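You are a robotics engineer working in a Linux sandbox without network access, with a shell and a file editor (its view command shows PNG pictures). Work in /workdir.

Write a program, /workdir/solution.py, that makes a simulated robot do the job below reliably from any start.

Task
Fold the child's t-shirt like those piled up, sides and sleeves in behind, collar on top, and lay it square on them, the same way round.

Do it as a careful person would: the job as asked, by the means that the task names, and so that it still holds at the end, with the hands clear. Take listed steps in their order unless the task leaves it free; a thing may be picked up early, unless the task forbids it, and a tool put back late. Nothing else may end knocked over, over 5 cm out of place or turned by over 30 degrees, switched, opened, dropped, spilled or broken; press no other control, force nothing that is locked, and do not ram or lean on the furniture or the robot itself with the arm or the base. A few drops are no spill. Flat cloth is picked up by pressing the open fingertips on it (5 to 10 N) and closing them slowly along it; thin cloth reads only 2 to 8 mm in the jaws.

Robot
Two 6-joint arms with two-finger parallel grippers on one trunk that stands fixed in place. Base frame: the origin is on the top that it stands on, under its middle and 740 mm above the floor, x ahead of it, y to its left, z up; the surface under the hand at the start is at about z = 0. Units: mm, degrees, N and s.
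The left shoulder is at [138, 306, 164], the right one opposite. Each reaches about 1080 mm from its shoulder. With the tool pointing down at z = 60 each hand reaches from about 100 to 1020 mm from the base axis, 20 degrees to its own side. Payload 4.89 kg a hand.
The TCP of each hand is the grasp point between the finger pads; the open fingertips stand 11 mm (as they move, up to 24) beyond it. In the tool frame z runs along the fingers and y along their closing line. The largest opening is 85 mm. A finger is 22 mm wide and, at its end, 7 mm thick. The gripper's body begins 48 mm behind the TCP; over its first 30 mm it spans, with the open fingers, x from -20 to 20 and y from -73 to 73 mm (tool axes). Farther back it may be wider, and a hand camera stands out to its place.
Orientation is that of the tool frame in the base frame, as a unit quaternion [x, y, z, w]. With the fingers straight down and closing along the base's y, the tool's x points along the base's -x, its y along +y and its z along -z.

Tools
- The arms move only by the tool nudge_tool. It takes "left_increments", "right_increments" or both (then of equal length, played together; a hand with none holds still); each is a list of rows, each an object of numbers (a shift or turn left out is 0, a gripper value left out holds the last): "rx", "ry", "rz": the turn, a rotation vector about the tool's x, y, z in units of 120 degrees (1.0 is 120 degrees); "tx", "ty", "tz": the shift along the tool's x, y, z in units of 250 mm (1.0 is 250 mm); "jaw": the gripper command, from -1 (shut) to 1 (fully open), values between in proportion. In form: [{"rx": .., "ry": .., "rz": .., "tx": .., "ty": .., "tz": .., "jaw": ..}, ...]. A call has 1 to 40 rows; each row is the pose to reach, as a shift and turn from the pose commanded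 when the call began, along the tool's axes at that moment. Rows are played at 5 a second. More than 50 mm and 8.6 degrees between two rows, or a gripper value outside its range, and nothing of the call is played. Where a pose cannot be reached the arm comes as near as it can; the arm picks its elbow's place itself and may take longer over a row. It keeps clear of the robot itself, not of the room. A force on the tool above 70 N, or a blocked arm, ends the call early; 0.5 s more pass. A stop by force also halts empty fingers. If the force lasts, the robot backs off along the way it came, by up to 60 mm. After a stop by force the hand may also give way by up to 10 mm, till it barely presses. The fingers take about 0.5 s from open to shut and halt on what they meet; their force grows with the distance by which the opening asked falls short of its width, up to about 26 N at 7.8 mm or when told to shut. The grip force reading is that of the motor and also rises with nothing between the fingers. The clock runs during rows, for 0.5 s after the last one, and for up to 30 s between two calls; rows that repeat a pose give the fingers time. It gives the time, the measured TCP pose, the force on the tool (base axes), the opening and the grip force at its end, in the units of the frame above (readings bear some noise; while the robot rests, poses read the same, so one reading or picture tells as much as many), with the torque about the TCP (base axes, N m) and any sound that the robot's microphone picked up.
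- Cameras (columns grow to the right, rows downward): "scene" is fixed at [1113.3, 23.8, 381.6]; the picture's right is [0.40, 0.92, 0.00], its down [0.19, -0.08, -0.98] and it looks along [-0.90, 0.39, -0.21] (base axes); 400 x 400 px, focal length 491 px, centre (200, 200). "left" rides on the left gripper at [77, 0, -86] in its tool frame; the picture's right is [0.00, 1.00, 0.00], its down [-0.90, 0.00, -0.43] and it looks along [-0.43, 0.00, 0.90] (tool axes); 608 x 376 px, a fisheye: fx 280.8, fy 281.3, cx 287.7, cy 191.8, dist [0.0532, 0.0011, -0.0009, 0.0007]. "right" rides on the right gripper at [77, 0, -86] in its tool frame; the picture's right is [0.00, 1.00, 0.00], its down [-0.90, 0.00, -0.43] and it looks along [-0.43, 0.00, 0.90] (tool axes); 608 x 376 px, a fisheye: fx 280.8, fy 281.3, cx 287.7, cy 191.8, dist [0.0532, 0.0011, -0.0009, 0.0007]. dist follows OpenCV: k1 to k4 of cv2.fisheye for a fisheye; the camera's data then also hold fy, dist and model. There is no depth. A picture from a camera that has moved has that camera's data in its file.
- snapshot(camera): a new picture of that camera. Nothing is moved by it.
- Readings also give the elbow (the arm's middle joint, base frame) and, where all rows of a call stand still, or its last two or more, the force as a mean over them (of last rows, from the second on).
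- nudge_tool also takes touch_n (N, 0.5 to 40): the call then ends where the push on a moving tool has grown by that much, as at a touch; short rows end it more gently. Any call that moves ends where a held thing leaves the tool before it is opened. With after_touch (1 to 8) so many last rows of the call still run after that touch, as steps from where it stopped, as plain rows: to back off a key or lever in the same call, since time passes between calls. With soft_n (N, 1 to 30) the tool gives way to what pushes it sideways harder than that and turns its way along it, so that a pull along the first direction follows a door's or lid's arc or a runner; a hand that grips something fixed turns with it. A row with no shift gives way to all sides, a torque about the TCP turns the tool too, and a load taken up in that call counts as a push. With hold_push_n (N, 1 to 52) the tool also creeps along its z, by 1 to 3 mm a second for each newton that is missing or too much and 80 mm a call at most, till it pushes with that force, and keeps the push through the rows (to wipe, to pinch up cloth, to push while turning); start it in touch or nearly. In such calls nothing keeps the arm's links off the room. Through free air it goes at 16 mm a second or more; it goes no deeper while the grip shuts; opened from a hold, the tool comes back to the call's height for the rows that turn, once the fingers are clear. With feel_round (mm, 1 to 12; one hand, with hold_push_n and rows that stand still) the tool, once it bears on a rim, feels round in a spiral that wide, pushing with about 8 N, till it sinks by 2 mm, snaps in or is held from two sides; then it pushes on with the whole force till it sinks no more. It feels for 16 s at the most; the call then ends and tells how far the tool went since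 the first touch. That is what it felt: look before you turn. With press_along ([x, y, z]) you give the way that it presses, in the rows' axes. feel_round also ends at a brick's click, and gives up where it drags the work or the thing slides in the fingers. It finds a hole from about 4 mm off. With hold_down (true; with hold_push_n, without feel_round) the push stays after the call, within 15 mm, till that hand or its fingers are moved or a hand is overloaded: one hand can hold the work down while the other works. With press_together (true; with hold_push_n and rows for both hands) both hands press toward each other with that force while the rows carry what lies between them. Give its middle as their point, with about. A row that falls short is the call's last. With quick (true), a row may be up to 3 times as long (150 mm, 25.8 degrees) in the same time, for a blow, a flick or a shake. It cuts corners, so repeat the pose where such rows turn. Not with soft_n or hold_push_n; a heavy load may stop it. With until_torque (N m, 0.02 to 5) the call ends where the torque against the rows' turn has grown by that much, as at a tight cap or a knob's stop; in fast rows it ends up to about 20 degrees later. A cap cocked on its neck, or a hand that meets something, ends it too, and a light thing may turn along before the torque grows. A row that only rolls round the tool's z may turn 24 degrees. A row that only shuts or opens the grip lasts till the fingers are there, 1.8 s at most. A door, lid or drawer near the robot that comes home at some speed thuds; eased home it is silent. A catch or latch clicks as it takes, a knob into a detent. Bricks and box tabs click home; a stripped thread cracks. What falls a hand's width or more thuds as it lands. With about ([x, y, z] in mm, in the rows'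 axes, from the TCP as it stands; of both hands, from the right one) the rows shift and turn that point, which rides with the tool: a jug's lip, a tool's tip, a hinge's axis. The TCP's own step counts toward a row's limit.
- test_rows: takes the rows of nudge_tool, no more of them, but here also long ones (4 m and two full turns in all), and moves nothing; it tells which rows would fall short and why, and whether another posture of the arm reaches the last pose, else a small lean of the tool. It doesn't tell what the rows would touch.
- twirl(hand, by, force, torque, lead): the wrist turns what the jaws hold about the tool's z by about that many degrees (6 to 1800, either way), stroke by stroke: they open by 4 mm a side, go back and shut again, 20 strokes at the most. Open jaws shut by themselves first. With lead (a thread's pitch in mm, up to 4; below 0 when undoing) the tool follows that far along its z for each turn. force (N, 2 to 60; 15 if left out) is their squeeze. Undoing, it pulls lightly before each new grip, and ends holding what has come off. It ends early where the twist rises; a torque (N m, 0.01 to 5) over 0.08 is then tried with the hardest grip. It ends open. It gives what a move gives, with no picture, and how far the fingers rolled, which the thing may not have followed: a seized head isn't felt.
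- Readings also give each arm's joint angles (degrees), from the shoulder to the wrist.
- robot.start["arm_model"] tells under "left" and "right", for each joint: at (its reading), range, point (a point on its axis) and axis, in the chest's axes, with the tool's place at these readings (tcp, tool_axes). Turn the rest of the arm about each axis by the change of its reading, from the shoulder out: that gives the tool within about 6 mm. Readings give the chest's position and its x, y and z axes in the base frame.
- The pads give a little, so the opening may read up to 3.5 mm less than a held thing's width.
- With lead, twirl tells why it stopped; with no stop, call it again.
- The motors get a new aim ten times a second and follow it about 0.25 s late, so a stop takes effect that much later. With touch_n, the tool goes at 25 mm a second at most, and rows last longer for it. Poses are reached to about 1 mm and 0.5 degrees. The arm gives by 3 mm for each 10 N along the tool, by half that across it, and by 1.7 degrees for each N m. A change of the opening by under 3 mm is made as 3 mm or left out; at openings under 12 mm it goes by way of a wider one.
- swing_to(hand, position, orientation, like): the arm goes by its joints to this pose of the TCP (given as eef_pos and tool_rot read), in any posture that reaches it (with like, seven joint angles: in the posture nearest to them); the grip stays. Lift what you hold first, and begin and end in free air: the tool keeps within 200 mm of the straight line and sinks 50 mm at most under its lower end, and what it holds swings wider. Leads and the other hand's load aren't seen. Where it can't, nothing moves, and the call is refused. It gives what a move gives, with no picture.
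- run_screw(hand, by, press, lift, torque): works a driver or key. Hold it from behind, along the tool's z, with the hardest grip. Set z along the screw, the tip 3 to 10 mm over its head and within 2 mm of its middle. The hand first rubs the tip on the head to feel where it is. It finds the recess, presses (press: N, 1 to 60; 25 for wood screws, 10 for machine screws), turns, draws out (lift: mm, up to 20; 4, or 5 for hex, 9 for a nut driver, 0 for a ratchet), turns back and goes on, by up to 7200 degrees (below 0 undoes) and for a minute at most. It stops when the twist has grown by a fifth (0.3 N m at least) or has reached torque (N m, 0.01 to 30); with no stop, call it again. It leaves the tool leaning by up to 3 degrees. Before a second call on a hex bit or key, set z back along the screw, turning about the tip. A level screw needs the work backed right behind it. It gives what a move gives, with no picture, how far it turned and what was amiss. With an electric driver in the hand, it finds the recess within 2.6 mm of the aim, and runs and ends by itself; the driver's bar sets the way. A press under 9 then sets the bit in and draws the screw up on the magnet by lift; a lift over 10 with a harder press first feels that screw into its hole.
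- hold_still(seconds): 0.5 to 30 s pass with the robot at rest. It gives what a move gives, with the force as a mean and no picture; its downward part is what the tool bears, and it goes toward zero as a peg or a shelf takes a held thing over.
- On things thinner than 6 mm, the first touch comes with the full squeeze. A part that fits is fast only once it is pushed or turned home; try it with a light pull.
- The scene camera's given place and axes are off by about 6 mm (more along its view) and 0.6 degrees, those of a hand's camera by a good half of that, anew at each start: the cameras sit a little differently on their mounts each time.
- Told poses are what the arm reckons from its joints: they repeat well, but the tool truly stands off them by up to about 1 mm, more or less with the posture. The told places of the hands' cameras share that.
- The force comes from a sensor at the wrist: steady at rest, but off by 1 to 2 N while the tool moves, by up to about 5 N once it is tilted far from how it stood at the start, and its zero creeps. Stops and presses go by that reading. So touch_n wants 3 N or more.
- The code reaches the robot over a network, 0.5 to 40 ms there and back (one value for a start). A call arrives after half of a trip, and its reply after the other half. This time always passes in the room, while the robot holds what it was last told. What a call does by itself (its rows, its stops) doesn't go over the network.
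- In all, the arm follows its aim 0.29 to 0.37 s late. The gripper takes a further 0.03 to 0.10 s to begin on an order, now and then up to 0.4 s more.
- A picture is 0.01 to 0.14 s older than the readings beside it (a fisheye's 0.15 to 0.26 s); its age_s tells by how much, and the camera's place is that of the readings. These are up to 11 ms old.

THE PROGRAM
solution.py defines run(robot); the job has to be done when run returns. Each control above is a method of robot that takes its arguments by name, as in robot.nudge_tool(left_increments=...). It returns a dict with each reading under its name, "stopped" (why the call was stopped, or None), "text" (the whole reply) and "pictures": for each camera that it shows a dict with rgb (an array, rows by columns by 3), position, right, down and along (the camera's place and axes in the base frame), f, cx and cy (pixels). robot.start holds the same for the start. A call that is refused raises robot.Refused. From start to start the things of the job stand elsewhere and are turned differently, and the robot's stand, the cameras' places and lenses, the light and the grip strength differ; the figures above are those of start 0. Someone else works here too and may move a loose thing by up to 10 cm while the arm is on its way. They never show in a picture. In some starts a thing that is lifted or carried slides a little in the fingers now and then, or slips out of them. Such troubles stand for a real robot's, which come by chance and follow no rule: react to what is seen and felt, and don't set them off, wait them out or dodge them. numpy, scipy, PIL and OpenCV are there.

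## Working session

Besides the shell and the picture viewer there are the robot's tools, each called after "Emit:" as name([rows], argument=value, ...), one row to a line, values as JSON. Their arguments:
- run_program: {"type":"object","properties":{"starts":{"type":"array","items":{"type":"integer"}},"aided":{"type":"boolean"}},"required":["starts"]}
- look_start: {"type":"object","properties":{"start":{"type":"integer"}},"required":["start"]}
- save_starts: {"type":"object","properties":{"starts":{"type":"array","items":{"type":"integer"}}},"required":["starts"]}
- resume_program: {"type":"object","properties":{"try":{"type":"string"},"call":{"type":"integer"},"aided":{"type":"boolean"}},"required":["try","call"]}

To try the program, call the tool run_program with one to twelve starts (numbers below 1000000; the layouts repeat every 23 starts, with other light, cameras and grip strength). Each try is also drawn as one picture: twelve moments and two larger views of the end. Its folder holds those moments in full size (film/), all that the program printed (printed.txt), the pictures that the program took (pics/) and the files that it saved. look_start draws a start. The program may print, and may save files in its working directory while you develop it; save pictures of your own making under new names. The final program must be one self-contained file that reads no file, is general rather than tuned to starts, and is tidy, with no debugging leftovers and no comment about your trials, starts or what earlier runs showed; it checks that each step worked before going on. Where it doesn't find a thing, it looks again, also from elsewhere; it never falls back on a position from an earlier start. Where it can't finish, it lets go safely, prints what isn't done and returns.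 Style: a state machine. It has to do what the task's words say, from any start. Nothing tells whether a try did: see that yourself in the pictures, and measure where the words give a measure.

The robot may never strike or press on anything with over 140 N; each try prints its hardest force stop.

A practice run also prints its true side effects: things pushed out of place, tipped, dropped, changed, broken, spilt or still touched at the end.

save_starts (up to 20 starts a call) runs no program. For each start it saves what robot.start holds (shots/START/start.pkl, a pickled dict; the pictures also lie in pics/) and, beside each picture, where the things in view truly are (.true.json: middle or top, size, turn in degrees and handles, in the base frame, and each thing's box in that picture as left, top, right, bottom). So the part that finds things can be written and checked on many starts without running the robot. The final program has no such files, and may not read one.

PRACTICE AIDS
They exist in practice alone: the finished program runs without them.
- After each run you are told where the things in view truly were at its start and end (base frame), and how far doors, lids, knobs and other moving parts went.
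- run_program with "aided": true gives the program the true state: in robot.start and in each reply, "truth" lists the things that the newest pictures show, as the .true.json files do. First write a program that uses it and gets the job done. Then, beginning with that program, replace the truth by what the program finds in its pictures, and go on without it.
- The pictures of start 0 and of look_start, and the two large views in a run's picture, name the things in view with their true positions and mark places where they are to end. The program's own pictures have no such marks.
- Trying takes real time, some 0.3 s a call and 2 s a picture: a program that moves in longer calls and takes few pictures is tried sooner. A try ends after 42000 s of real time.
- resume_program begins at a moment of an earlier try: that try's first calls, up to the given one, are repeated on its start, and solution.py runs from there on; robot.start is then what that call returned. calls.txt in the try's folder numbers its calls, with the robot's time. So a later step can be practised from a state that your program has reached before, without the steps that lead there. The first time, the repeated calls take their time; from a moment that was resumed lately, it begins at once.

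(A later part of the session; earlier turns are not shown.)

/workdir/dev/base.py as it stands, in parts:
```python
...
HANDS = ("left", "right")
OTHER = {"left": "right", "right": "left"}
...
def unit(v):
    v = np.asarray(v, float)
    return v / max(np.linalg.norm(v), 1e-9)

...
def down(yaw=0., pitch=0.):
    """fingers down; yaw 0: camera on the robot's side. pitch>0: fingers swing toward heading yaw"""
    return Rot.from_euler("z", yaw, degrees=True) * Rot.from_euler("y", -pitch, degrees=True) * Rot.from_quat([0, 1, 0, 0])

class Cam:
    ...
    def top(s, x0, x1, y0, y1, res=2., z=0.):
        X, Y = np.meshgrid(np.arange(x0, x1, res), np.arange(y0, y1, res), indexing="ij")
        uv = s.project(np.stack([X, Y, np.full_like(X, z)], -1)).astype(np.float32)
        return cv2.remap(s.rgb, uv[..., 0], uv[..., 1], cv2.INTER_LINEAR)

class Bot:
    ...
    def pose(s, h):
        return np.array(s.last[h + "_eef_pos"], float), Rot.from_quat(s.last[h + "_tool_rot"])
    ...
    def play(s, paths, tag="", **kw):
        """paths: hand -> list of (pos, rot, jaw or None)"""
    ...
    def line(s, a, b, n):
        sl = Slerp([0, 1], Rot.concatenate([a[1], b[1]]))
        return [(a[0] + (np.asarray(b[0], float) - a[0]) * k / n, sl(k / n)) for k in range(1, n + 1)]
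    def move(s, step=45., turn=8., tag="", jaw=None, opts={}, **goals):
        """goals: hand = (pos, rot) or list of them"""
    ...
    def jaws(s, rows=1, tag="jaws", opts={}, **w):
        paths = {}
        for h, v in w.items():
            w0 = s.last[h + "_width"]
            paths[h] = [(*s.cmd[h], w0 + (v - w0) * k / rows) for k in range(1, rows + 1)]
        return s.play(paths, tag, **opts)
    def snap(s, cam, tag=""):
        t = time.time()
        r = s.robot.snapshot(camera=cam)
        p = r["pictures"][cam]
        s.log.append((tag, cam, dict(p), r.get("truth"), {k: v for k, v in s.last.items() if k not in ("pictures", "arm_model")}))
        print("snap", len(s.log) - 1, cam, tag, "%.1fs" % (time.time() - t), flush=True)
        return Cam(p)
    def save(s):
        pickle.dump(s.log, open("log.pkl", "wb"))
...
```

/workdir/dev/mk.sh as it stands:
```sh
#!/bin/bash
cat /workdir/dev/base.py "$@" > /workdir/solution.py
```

View /workdir/runs/004_start0/film.png

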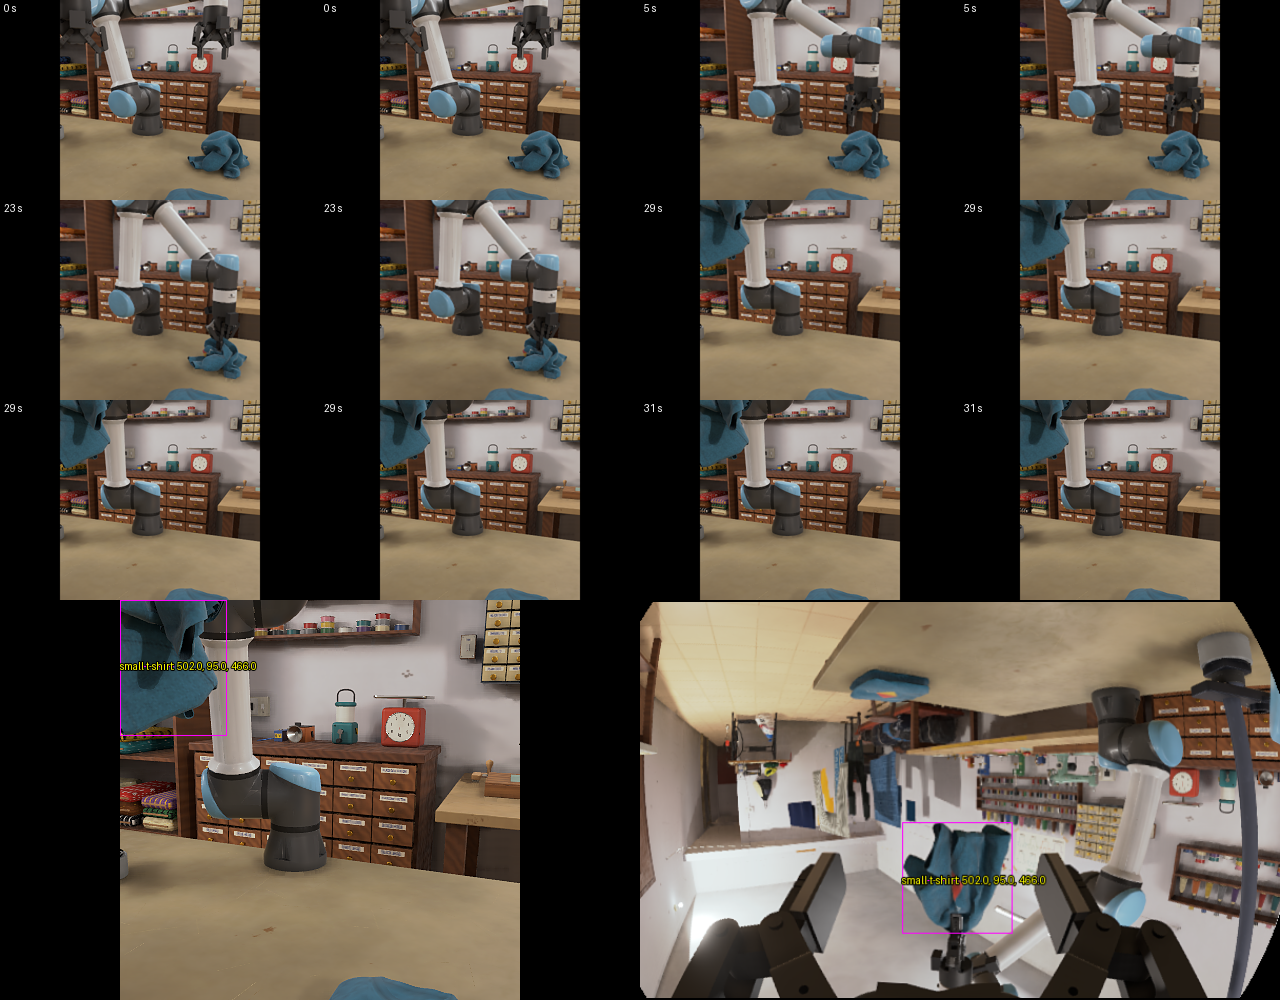

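View /workdir/view/a.png

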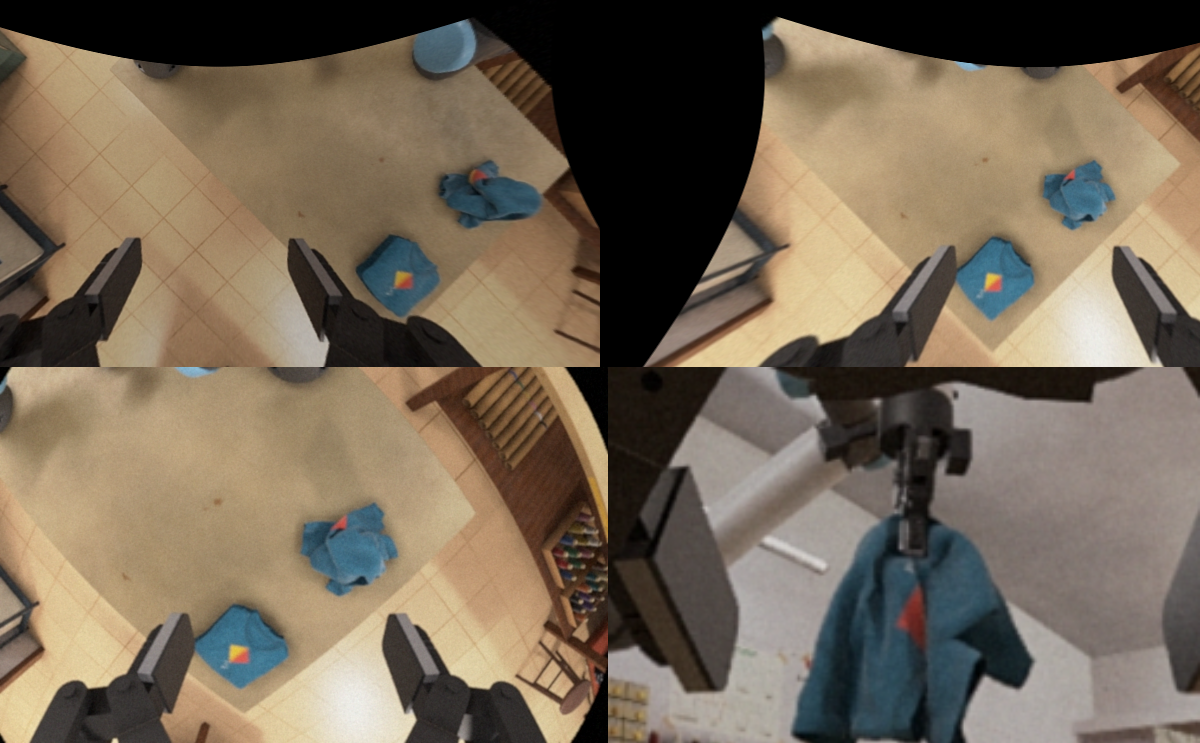

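Emit:
run_program(starts=[0,23,11,5], aided=true)

```text
start 0: the program ran to its end; ended at 31 s after 17 calls; force stops 0; side effects: child tee is still touched; picture: runs/005_start0/film.png
truly, at the start (base frame, mm): small t-shirt middle [474.0, 533.0, 32.0], its own corners (two of the hem, then the upper outer ends) [[561.0, 481.0, 6.0], [511.0, 555.0, 2.0], [479.0, 635.0, 3.0], [428.0, 444.0, 1.0]], the middle of its top edge [380.0, 583.0, 9.0], 23% lying open; folded t-shirt middle [708.0, 291.0, 30.0], turned 42.0 degrees
truly, at the end (base frame, mm): small t-shirt middle [303.0, -136.0, 16.0], its own corners (two of the hem, then the upper outer ends) [[362.0, -46.0, 21.0], [460.0, -170.0, 10.0], [454.0, -125.0, 1.0], [298.0, -152.0, 50.0]], the middle of its top edge [271.0, -157.0, 2.0], 30% lying open
0.9] | r [399.6, -299.9, 350.3] w85.2 g0 F[-0.1, 0.0, -0.1]
jaws       t=8.7 real=132  | l [474.2, 532.9, 80.1] w7.2 g4 F[-0.5, 0.2, 0.4] | r [399.7, -299.8, 350.3] w85.2 g0 F[-0.2, 0.4, -0.2]
           t=13.2 real=220  | l [399.9, 100.2, 70.2] w7.2 g4 F[0.2, 0.2, 1.3] | r [399.7, -299.8, 350.3] w85.2 g0 F[-0.1, 0.3, -0.1]
           t=15.7 real=260  | l [400.3, 129.9, 350.1] w85.2 g0 F[-1.0, 0.2, -0.8] | r [399.7, -299.8, 350.3] w85.2 g0 F[-0.1, 0.6, -0.2]
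snap 0 left heap 3.5s
{'name': 'small t-shirt', 'centre': [406.0, 84.0, 30.0], 'corners': [[486.0, 151.0, 13.0], [297.0, 133.0, 7.0], [332.0, 51.0, 58.0], [501.0, 34.0, 2.0]], 'top_z': 94.0, 'own_corners': [[497.0, 128.0, 2.0], [445.0, 101.0, 11.0], [312.0, 120.0, 1.0], [468.0, 18.0, 1.0]], 'lies_open': 0.19, 'neck': [376.0, 24.0, 2.0]}
           t=19.4 real=291  | l [331.8, 112.7, 33.0] w50.8 g1 F[0.5, 0.6, 8.7] | r [454.1, 32.7, 32.0] w50.5 g1 F[-0.6, 0.1, 4.4]
press      t=20.9 real=334  | l [331.8, 112.8, 33.2] w50.8 g1 F[0.2, 0.6, 7.9] | r [454.7, 32.5, 31.2] w50.5 g1 F[-1.2, 0.3, 6.2]
shut       t=23.2 real=408  | l [332.7, 112.6, 36.0] w8.5 g20 F[3.3, -0.1, 8.3] | r [454.9, 33.8, 31.4] w4.8 g18 F[-0.7, 1.3, 7.0]
snap 1 left  3.0s
snap 2 right  2.9s
           t=25.8 real=477 stopped in row 10 (left hand): the held thing left the tool; the commanded pose is now the measured one | l [406.4, 200.1, 393.5] w0.5 g0 F[0.2, 0.1, -0.5] | r [436.1, -89.0, 394.4] w4.0 g15 F[0.2, 0.0, -0.9]
snap 3 left  2.3s
snap 4 right  2.6s
snap 5 scene  0.9s
{'name': 'small t-shirt', 'centre': [417.0, -89.0, 236.0], 'corners': [[513.0, -44.0, 211.0], [385.0, -11.0, 153.0], [348.0, -93.0, 223.0], [449.0, -152.0, 118.0]], 'top_z': 391.0, 'own_corners': [[513.0, -44.0, 211.0], [445.0, -123.0, 77.0], [378.0, -110.0, 59.0], [476.0, -104.0, 258.0]], 'lies_open': 0.13, 'neck': [349.0, -50.0, 212.0]}
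           t=29.8 real=549  | l [207.7, 229.9, 38.5] w0.5 g0 F[0.4, 0.1, 0.1] | r [201.0, -129.5, 33.0] w4.0 g15 F[2.6, -0.3, 7.5]
           t=31.4 real=576  | l [207.7, 229.8, 38.4] w84.8 g0 F[0.6, 0.0, 0.6] | r [199.5, -129.4, 35.1] w84.8 g0 F[-0.1, -0.1, -0.3]
snap 6 left  2.9s
{'name': 'small t-shirt', 'centre': [303.0, -136.0, 16.0], 'corners': [[377.0, -47.0, 8.0], [177.0, -134.0, 9.0], [203.0, -197.0, 17.0], [460.0, -170.0, 10.0]], 'top_z': 51.0, 'own_corners': [[362.0, -46.0, 21.0], [460.0, -170.0, 10.0], [454.0, -125.0, 1.0], [298.0, -152.0, 50.0]], 'lies_open': 0.3, 'neck': [271.0, -157.0, 2.0]}
abs 1798550588.4568183

start 23: the program ran to its end; ended at 18 s after 9 calls; force stops 0; side effects: child tee is still touched; picture: runs/005_start23/film.png
truly, at the start (base frame, mm): small t-shirt middle [474.0, 533.0, 32.0], its own corners (two of the hem, then the upper outer ends) [[561.0, 481.0, 6.0], [511.0, 555.0, 2.0], [479.0, 634.0, 3.0], [428.0, 444.0, 1.0]], the middle of its top edge [380.0, 583.0, 9.0], 23% lying open
truly, at the end (base frame, mm): small t-shirt middle [428.0, 117.0, 14.0], its own corners (two of the hem, then the upper outer ends) [[333.0, 167.0, 3.0], [365.0, -83.0, 8.0], [349.0, 2.0, 1.0], [467.0, 301.0, 17.0]], the middle of its top edge [390.0, 171.0, 2.0], 44% lying open; folded t-shirt middle [708.0, 291.0, 30.0], turned 42.0 degrees; folded t-shirt middle [709.0, 288.0, 10.0], turned 40.0 degrees
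abs 1798550009.9208517
           t=3.1 real=13  | l [435.1, 457.9, 30.6] w45.1 g0 F[-0.3, -0.1, 0.6] | r [400.1, -299.7, 350.0] w45.1 g0 F[0.0, -0.1, 0.1]
snap 0 left  3.6s
pinch      t=6.6 real=80  | l [435.8, 457.7, 27.0] w4.0 g26 F[1.8, -0.1, 8.0] | r [400.0, -299.7, 349.9] w45.1 g0 F[0.1, -0.1, 0.2]
snap 1 left  3.6s
           t=10.4 real=156  | l [429.7, 329.7, 620.1] w4.0 g26 F[-0.6, -0.4, -0.4] | r [400.1, -299.8, 349.9] w45.1 g0 F[0.2, -0.1, -0.1]
snap 2 scene  1.3s
{'name': 'small t-shirt', 'centre': [450.0, 316.0, 391.0], 'corners': [[543.0, 319.0, 270.0], [440.0, 402.0, 459.0], [375.0, 323.0, 312.0], [446.0, 226.0, 212.0]], 'top_z': 615.0, 'own_corners': [[407.0, 393.0, 343.0], [449.0, 237.0, 201.0], [455.0, 328.0, 211.0], [417.0, 331.0, 597.0]], 'lies_open': 0.15, 'neck': [442.0, 384.0, 411.0]}
           t=13.8 real=209  | l [250.1, -150.2, 380.0] w4.0 g26 F[0.3, -0.1, -0.5] | r [350.0, -499.9, 349.7] w45.1 g0 F[0.3, 0.5, -0.2]
           t=17.5 real=280  | l [480.3, 299.7, 40.4] w4.0 g26 F[-0.2, -1.1, 0.6] | r [399.2, -49.8, 419.9] w45.1 g0 F[0.2, -0.5, 0.2]
snap 3 right  4.7s
{'name': 'small t-shirt', 'centre': [428.0, 117.0, 14.0], 'corners': [[507.0, 300.0, 23.0], [456.0, 309.0, 22.0], [365.0, -83.0, 8.0], [489.0, -32.0, 3.0]], 'top_z': 43.0, 'own_corners': [[333.0, 167.0, 3.0], [365.0, -83.0, 8.0], [349.0, 2.0, 1.0], [467.0, 301.0, 17.0]], 'lies_open': 0.44, 'neck': [390.0, 171.0, 2.0]}
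abs 1798550294.7619257

start 11: the program ran to its end; ended at 7 s after 8 calls; force stops 0; side effects: none; picture: runs/005_start11/film.png
truly, at the start (base frame, mm): small t-shirt middle [189.0, 210.0, 32.0], its own corners (two of the hem, then the upper outer ends) [[270.0, 149.0, 6.0], [228.0, 228.0, 2.0], [205.0, 311.0, 3.0], [134.0, 126.0, 1.0]], the middle of its top edge [102.0, 270.0, 9.0], 23% lying open; folded t-shirt middle [385.0, 43.0, 30.0], turned 26.0 degrees; folded t-shirt middle [388.0, 38.0, 10.0], turned 25.0 degrees
truly, at the end (base frame, mm): small t-shirt middle [189.0, 210.0, 32.0], its own corners (two of the hem, then the upper outer ends) [[270.0, 149.0, 6.0], [228.0, 228.0, 2.0], [205.0, 311.0, 3.0], [134.0, 126.0, 1.0]], the middle of its top edge [102.0, 270.0, 9.0], 23% lying open; folded t-shirt middle [385.0, 43.0, 30.0], turned 26.0 degrees; folded t-shirt middle [388.0, 38.0, 10.0], turned 25.0 degrees
abs 1798550011.4524026
           t=2.9 real=7  | l [329.7, 220.1, 519.7] w85.2 g0 F[-1.0, 0.1, -0.1] | r [329.9, -220.2, 520.6] w85.2 g0 F[0.5, -0.6, 0.5]
snap 0 left  3.9s
snap 1 right  2.7s
           t=4.5 real=17  | l [300.1, 219.9, 480.5] w85.2 g0 F[-1.8, -0.5, -0.1] | r [299.8, -220.5, 480.3] w85.2 g0 F[1.4, -0.7, 1.8]
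snap 2 left  2.9s
snap 3 right  2.2s
           t=7.2 real=28  | l [399.6, 400.1, 450.1] w85.2 g0 F[-0.1, 0.0, 0.3] | r [388.1, 37.9, 200.2] w85.2 g0 F[0.1, -0.6, 0.3]
snap 4 right  3.0s
abs 1798550042.614436

start 5: the program ran to its end; ended at 21 s after 15 calls; force stops 0; side effects: none; picture: runs/005_start5/film.png
truly, at the start (base frame, mm): small t-shirt middle [522.0, -255.0, 32.0], its own corners (two of the hem, then the upper outer ends) [[447.0, -323.0, 6.0], [532.0, -296.0, 2.0], [618.0, -290.0, 3.0], [450.0, -184.0, 1.0]], the middle of its top edge [597.0, -180.0, 9.0], 23% lying open; folded t-shirt middle [330.0, -500.0, 30.0], turned -48.0 degrees; folded t-shirt middle [326.0, -500.0, 10.0], turned -49.0 degrees
truly, at the end (base frame, mm): small t-shirt middle [522.0, -255.0, 32.0], its own corners (two of the hem, then the upper outer ends) [[447.0, -323.0, 6.0], [532.0, -296.0, 2.0], [618.0, -290.0, 3.0], [450.0, -184.0, 1.0]], the middle of its top edge [597.0, -180.0, 9.0], 23% lying open
abs 1798550010.6507788
           t=2.9 real=7  | l [330.2, 220.2, 520.5] w85.2 g0 F[0.3, 0.0, -0.3] | r [329.6, -220.4, 519.9] w85.2 g0 F[0.3, 0.1, 0.6]
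snap 0 left  3.9s
snap 1 right  2.6s
           t=4.5 real=17  | l [300.3, 220.6, 480.7] w85.2 g0 F[0.7, -1.2, -0.5] | r [299.9, -220.2, 480.3] w85.2 g0 F[0.6, 0.6, 2.3]
snap 2 left  2.5s
snap 3 right  2.7s
           t=7.0 real=28  | l [399.8, 400.0, 450.6] w85.2 g0 F[0.1, -0.4, 0.3] | r [325.3, -500.1, 200.3] w85.2 g0 F[0.7, 0.3, 1.4]
snap 4 right  2.6s
           t=10.2 real=38  | l [400.2, 450.1, 450.6] w85.2 g0 F[-0.2, 0.5, 0.4] | r [399.3, -0.0, 200.0] w85.2 g0 F[-0.4, -0.5, 0.2]
           t=11.7 real=41  | l [400.3, 449.9, 450.6] w85.2 g0 F[-0.2, 0.1, 0.4] | r [399.3, 0.1, 30.3] w85.2 g0 F[0.5, 0.6, 0.7]
touch85    t=14.8 real=48 stopped in row 13 (right hand): the force on the tool changed by as much as was asked; the commanded pose now lies on the row's line, as far along as the tool got | l [400.3, 449.9, 450.6] w85.2 g0 F[-0.1, 0.3, 0.4] | r [399.2, 0.1, 10.5] w85.2 g0 F[0.6, 0.3, 1.4]
           t=16.3 real=52  | l [400.3, 449.9, 450.6] w85.2 g0 F[-0.2, 0.6, 0.7] | r [399.7, -0.5, 30.2] w45.2 g0 F[0.2, 0.1, -0.5]
touch45    t=18.1 real=56 stopped in row 7 (right hand): the force on the tool changed by as much as was asked; the commanded pose now lies on the row's line, as far along as the tool got | l [400.3, 449.9, 450.6] w85.2 g0 F[-0.3, 0.5, 0.3] | r [400.2, -0.3, 21.7] w45.2 g0 F[0.7, 0.3, 0.9]
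           t=19.7 real=59  | l [400.3, 449.9, 450.6] w85.2 g0 F[0.0, 0.3, 0.8] | r [400.3, -0.3, 30.3] w0.0 g28 F[0.3, -0.1, -0.2]
touch0     t=21.3 real=63 stopped in row 5 (right hand): the force on the tool changed by as much as was asked; the commanded pose now lies on the row's line, as far along as the tool got | l [400.3, 449.9, 450.6] w85.2 g0 F[-0.2, 0.2, 1.0] | r [400.4, 0.0, 24.0] w0.0 g28 F[0.9, 0.4, 1.3]
abs 1798550073.9630778
```

```bash
cd /workdir; sed -n '1p;10p;20p;30p' /tmp/load.txt; cat > dev/t2.py <<'E'
import sys; sys.path.insert(0,'dev')
from base import *
def ld(r): return pickle.load(open(f'runs/{r}/log.pkl','rb'))
def grid(im,x0,y0,res):
    im=im.copy()
    for x in range(-1000,1100,200):
        r=int((x-x0)/res); cv2.line(im,(0,r),(im.shape[1],r),(255,255,255),1); cv2.putText(im,str(x),(0,r),0,.35,(255,255,0))
    for y in range(-1000,1100,200):
        r=int((y-y0)/res); cv2.line(im,(r,0),(r,im.shape[0]),(255,255,255),1); cv2.putText(im,str(y),(r,10),0,.35,(255,255,0))
    return im
if __name__=='__main__':
    rows=[]
    for r in ['005_start11','005_start5']:
        L=ld(r)
        rows.append(np.hstack([grid(Cam(L[i][2]).top(-600,900,-800,800,3.5),-600,-800,3.5) for i in (1,3,2)]))
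    cv2.imwrite('view/a.png',np.vstack(rows)[:,:,::-1])
    a=Cam(ld('005_start5')[4][2]).top(180,480,-650,-350,.7,41)
    L=ld('005_start23'); L0=ld('005_start0')
    b=Cam(L[3][2]).top(200,630,-150,400,1.,5)[:429]
    c=Cam(L0[0][2]).top(250,550,-70,230,.7,10)
    r2=np.hstack([Cam(L[1][2]).rgb[:,70:540],Cam(L0[1][2]).rgb[:,70:540],Cam(L0[2][2]).rgb[:,70:538]])
    cv2.imwrite('view/b.png',np.vstack([np.hstack([a,b,c]),r2])[:,:,::-1])
E
python3 dev/t2.py
```

```text
0.04 0.02 0.00 3/130 1282
0.00 0.01 0.00 1/136 1356
0.02 0.02 0.00 1/133 1376
0.00 0.01 0.00 1/130 1406
```

View /workdir/view/a.png

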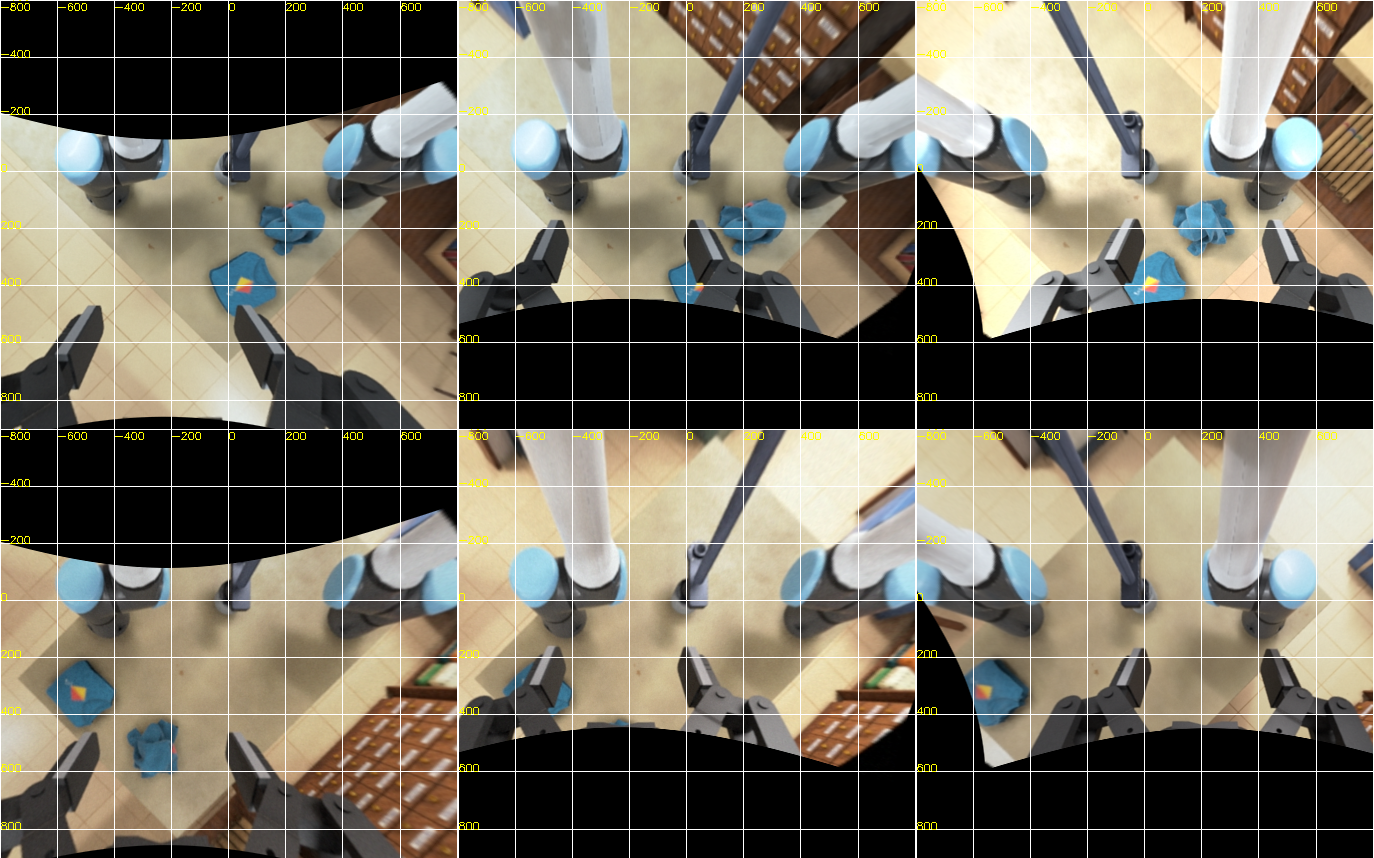

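View /workdir/view/b.png

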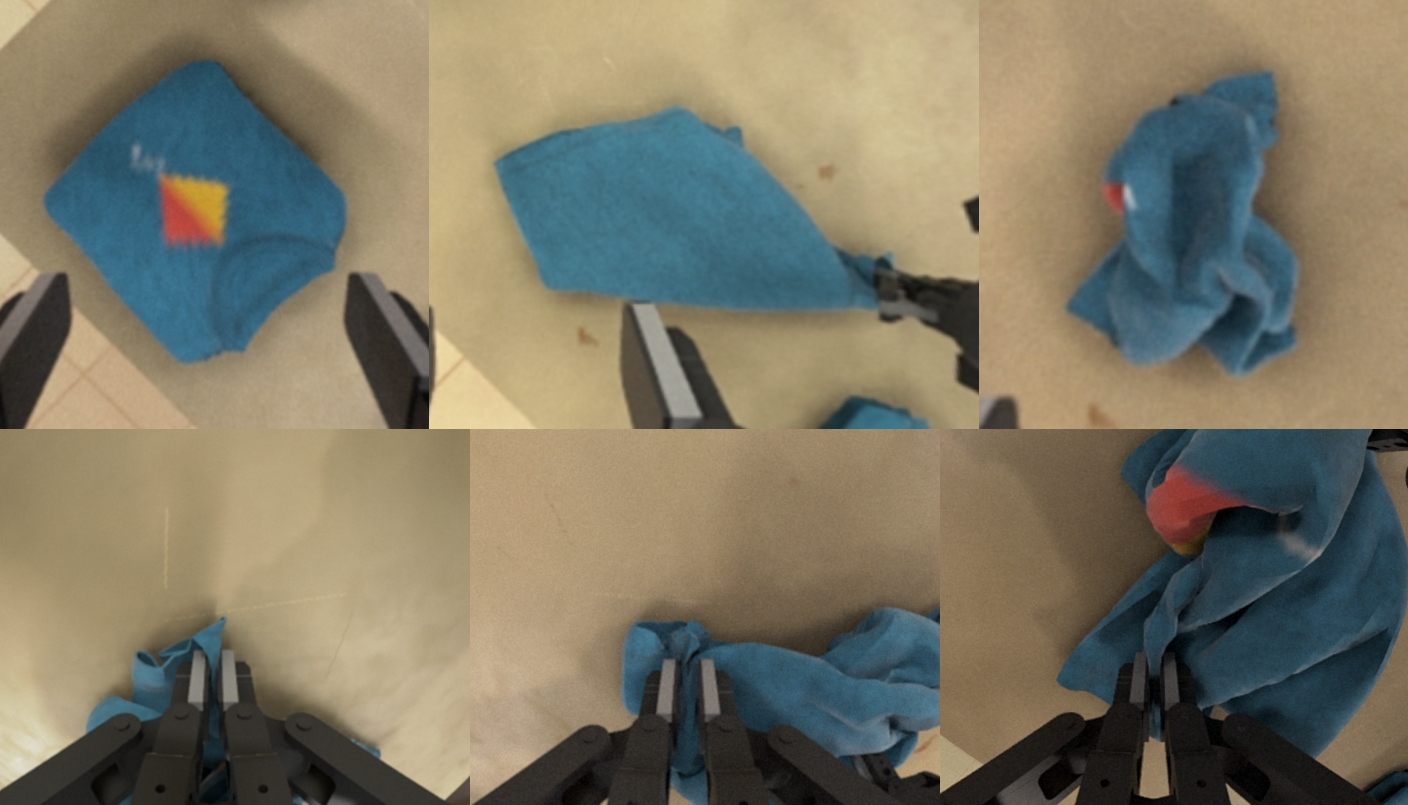

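```bash
cd /workdir; cat >> dev/base.py <<'E'

def blue(rgb):
    f = cv2.GaussianBlur(rgb.astype(np.float32), (0, 0), 0.7)
    r, g, b = f[..., 0], f[..., 1], f[..., 2]
    return (b - r) / (r + g + b + 20)

def quick_mask(cam, near, z=5.):
    x0, y0, res = 100, -500, 2.
    t = cam.top(x0, 800, y0, 500, res, z)
    f = t.astype(np.float32); s = f.sum(-1) + 20
    m = (blue(t) > 0.07) | ((f[..., 0] - f[..., 2]) / s > 0.28)
    m = cv2.morphologyEx(m.astype(np.uint8), cv2.MORPH_CLOSE, np.ones((3, 3)))
    m = cv2.morphologyEx(m, cv2.MORPH_OPEN, np.ones((3, 3)))
    n, lab, st, cen = cv2.connectedComponentsWithStats(m)
    best = min((i for i in range(1, n) if st[i, 4] > 1500), key=lambda i: np.hypot(x0 + cen[i][1] * res - near[0], y0 + cen[i][0] * res - near[1]))
    i, j = np.nonzero(lab == best)
    return np.column_stack([x0 + i * res, y0 + j * res])

def wrap(a, p=360.): return (a + p / 2) % p - p / 2
def ang(v): return math.degrees(math.atan2(v[1], v[0]))
def dirv(a): return np.array([math.cos(math.radians(a)), math.sin(math.radians(a))])
def P3(p, z): return np.array([p[0], p[1], z], float)

def pinch(b, w0=45, depth=0.5, **g):
    """g: hand=(xy,yaw)"""
    b.move(jaw=w0, tag="approach", **{h: [(P3(p, 130), down(a)), (P3(p, 42), None)] for h, (p, a) in g.items()})
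    ws = [w0, w0, w0 * .75, w0 * .5, w0 * .25, 0, 0]
    b.play({h: [(P3(p, ext(w) + depth + (6 if i == 0 else 0)), down(a), w) for i, w in enumerate(ws)] for h, (p, a) in g.items()}, "pinch")
E
cat > dev/e3.py <<'E'
def show(b):
    t = tee(b.log[-1][3])
    if t: print("   TRUE", t["own_corners"], t["neck"], t["lies_open"], t["top_z"])
    return t

def look(b, c, h="left"):
    o = OTHER[h]; s = 1 if o == "left" else -1
    g = {}
    for k, goal in ((h, ((c[0] + 20, c[1], 450), down(0, -10))), (o, ((420, s * 480, 420), down(0, -10)))):
        p = b.cmd[k][0]
        g[k] = [(p + [0, 0, 4], None), (P3(p, max(p[2], 120)), None), goal]
    b.move(jaw=85, tag="look", **g)
    cam = b.snap(h, "look")
    return cam, show(b)

def stretch_lay(b, c, d, start_sep, max_sep, yaw, L=330, drag=100):
    d = unit(d); n = np.array([-d[1], d[0]]); n = n if n[1] > 0 else -n
    top = c - d * (L / 2 + drag); sg = {"left": 1, "right": -1}
    b.move(tag="lift", **{h: [(P3(b.cmd[h][0], 160), None), (P3(top + sg[h] * n * start_sep / 2, L + 90), down(yaw[h]))] for h in HANDS})
    b.move(tag="stretch", step=10, opts=dict(touch_n=3), **{h: (P3(top + sg[h] * n * max_sep / 2, L + 90), None) for h in HANDS})
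    sep = np.linalg.norm(b.pose("left")[0] - b.pose("right")[0]); print("sep", sep)
    b.snap("scene", "hang"); show(b); b.snap("left", "hang")
    sep -= 8
    b.move(tag="lay", step=35, **{h: [(P3(top + sg[h] * n * sep / 2, L + 30), None), (P3(c + d * L / 2 + sg[h] * n * sep / 2, 32), None)] for h in HANDS})
    b.jaws(left=45, right=45)

def run(robot):
    b = Bot(robot); n = start_no(); t = tee(robot.start["truth"])
    K = np.array(t["own_corners"])[:, :2]; c = np.array(t["centre"][:2]); neck = np.array(t["neck"][:2])
    try:
        if n in (22, 45, 19, 42):
            g = {}
            for h, k in (("left", 3), ("right", 2)):
                r = unit(K[k] - c); a = ang(r) + (90 if n in (45, 42) else 0)
                g[h] = (K[k] - r * 18, wrap(a + (60 if h == "left" else -60), 180) - (60 if h == "left" else -60))
            print(g)
            pinch(b, **g)
            b.snap("left"); b.snap("right")
            d = dirv(180 + 20) if n in (22, 45) else dirv(20)
            rot = 20 + 90 - ang(g["left"][0] - g["right"][0])
            yaw = {h: wrap(g[h][1] + wrap(rot)) for h in HANDS}; print(yaw)
            stretch_lay(b, np.array([350., -90]), d, 280, 460, yaw)
            look(b, (350, -90)); look(b, (350, -90), "right")
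        else:
            A = n % 23 in (0, 1, 2, 3, 4)
            h = "left" if A else "right"; o = OTHER[h]; s = 1 if A else -1
            C = np.array([390., 90]) if A else np.array([350., -80])
            k = {0: K[3], 1: K[0], 2: neck, 3: K[2], 5: K[3], 6: K[0], 17: neck, 18: K[2]}[n]
            r = unit(k - c); p = k - r * 18
            a = wrap(ang(r), 180)
            pinch(b, **{h: (p, a)})
            d = dirv(70) if A else dirv(-70)
            b.move(tag="lift", **{h: [(P3(p, 300), None), (P3(C - d * 180, 470), down(wrap(ang(d), 180)))], o: ((420, -s * 520, 420), down(0, -10))})
            b.move(tag="lay", **{h: (P3(C + d * 240, 34), None)})
            b.move(tag="look", **{o: ((C[0] + 20, C[1] - s * 40, 420), down(0, -10))})
            cam = b.snap(o, "line"); show(b)
            pts = quick_mask(cam, C); hp = b.cmd[h][0][:2]
            tip = pts[np.argmax(np.linalg.norm(pts - hp, axis=1))]
            r = unit(tip - pts[np.linalg.norm(pts - tip, axis=1) < 50].mean(0))
            a = wrap(ang(r) - s * 60, 180) + s * 60
            pinch(b, **{o: (tip - r * 22, a)})
            b.snap(o)
            sep = np.linalg.norm(tip - r * 22 - hp)
            yaw = {h: wrap(ang(d), 180), o: wrap(ang(d) - a, 180) + a}
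            stretch_lay(b, C, dirv(ang(d) + s * 90), sep - 30, 500, yaw, L=260, drag=100)
            look(b, C)
    finally:
        b.save()
E
dev/mk.sh dev/e3.py
```

```text
(no output)
```

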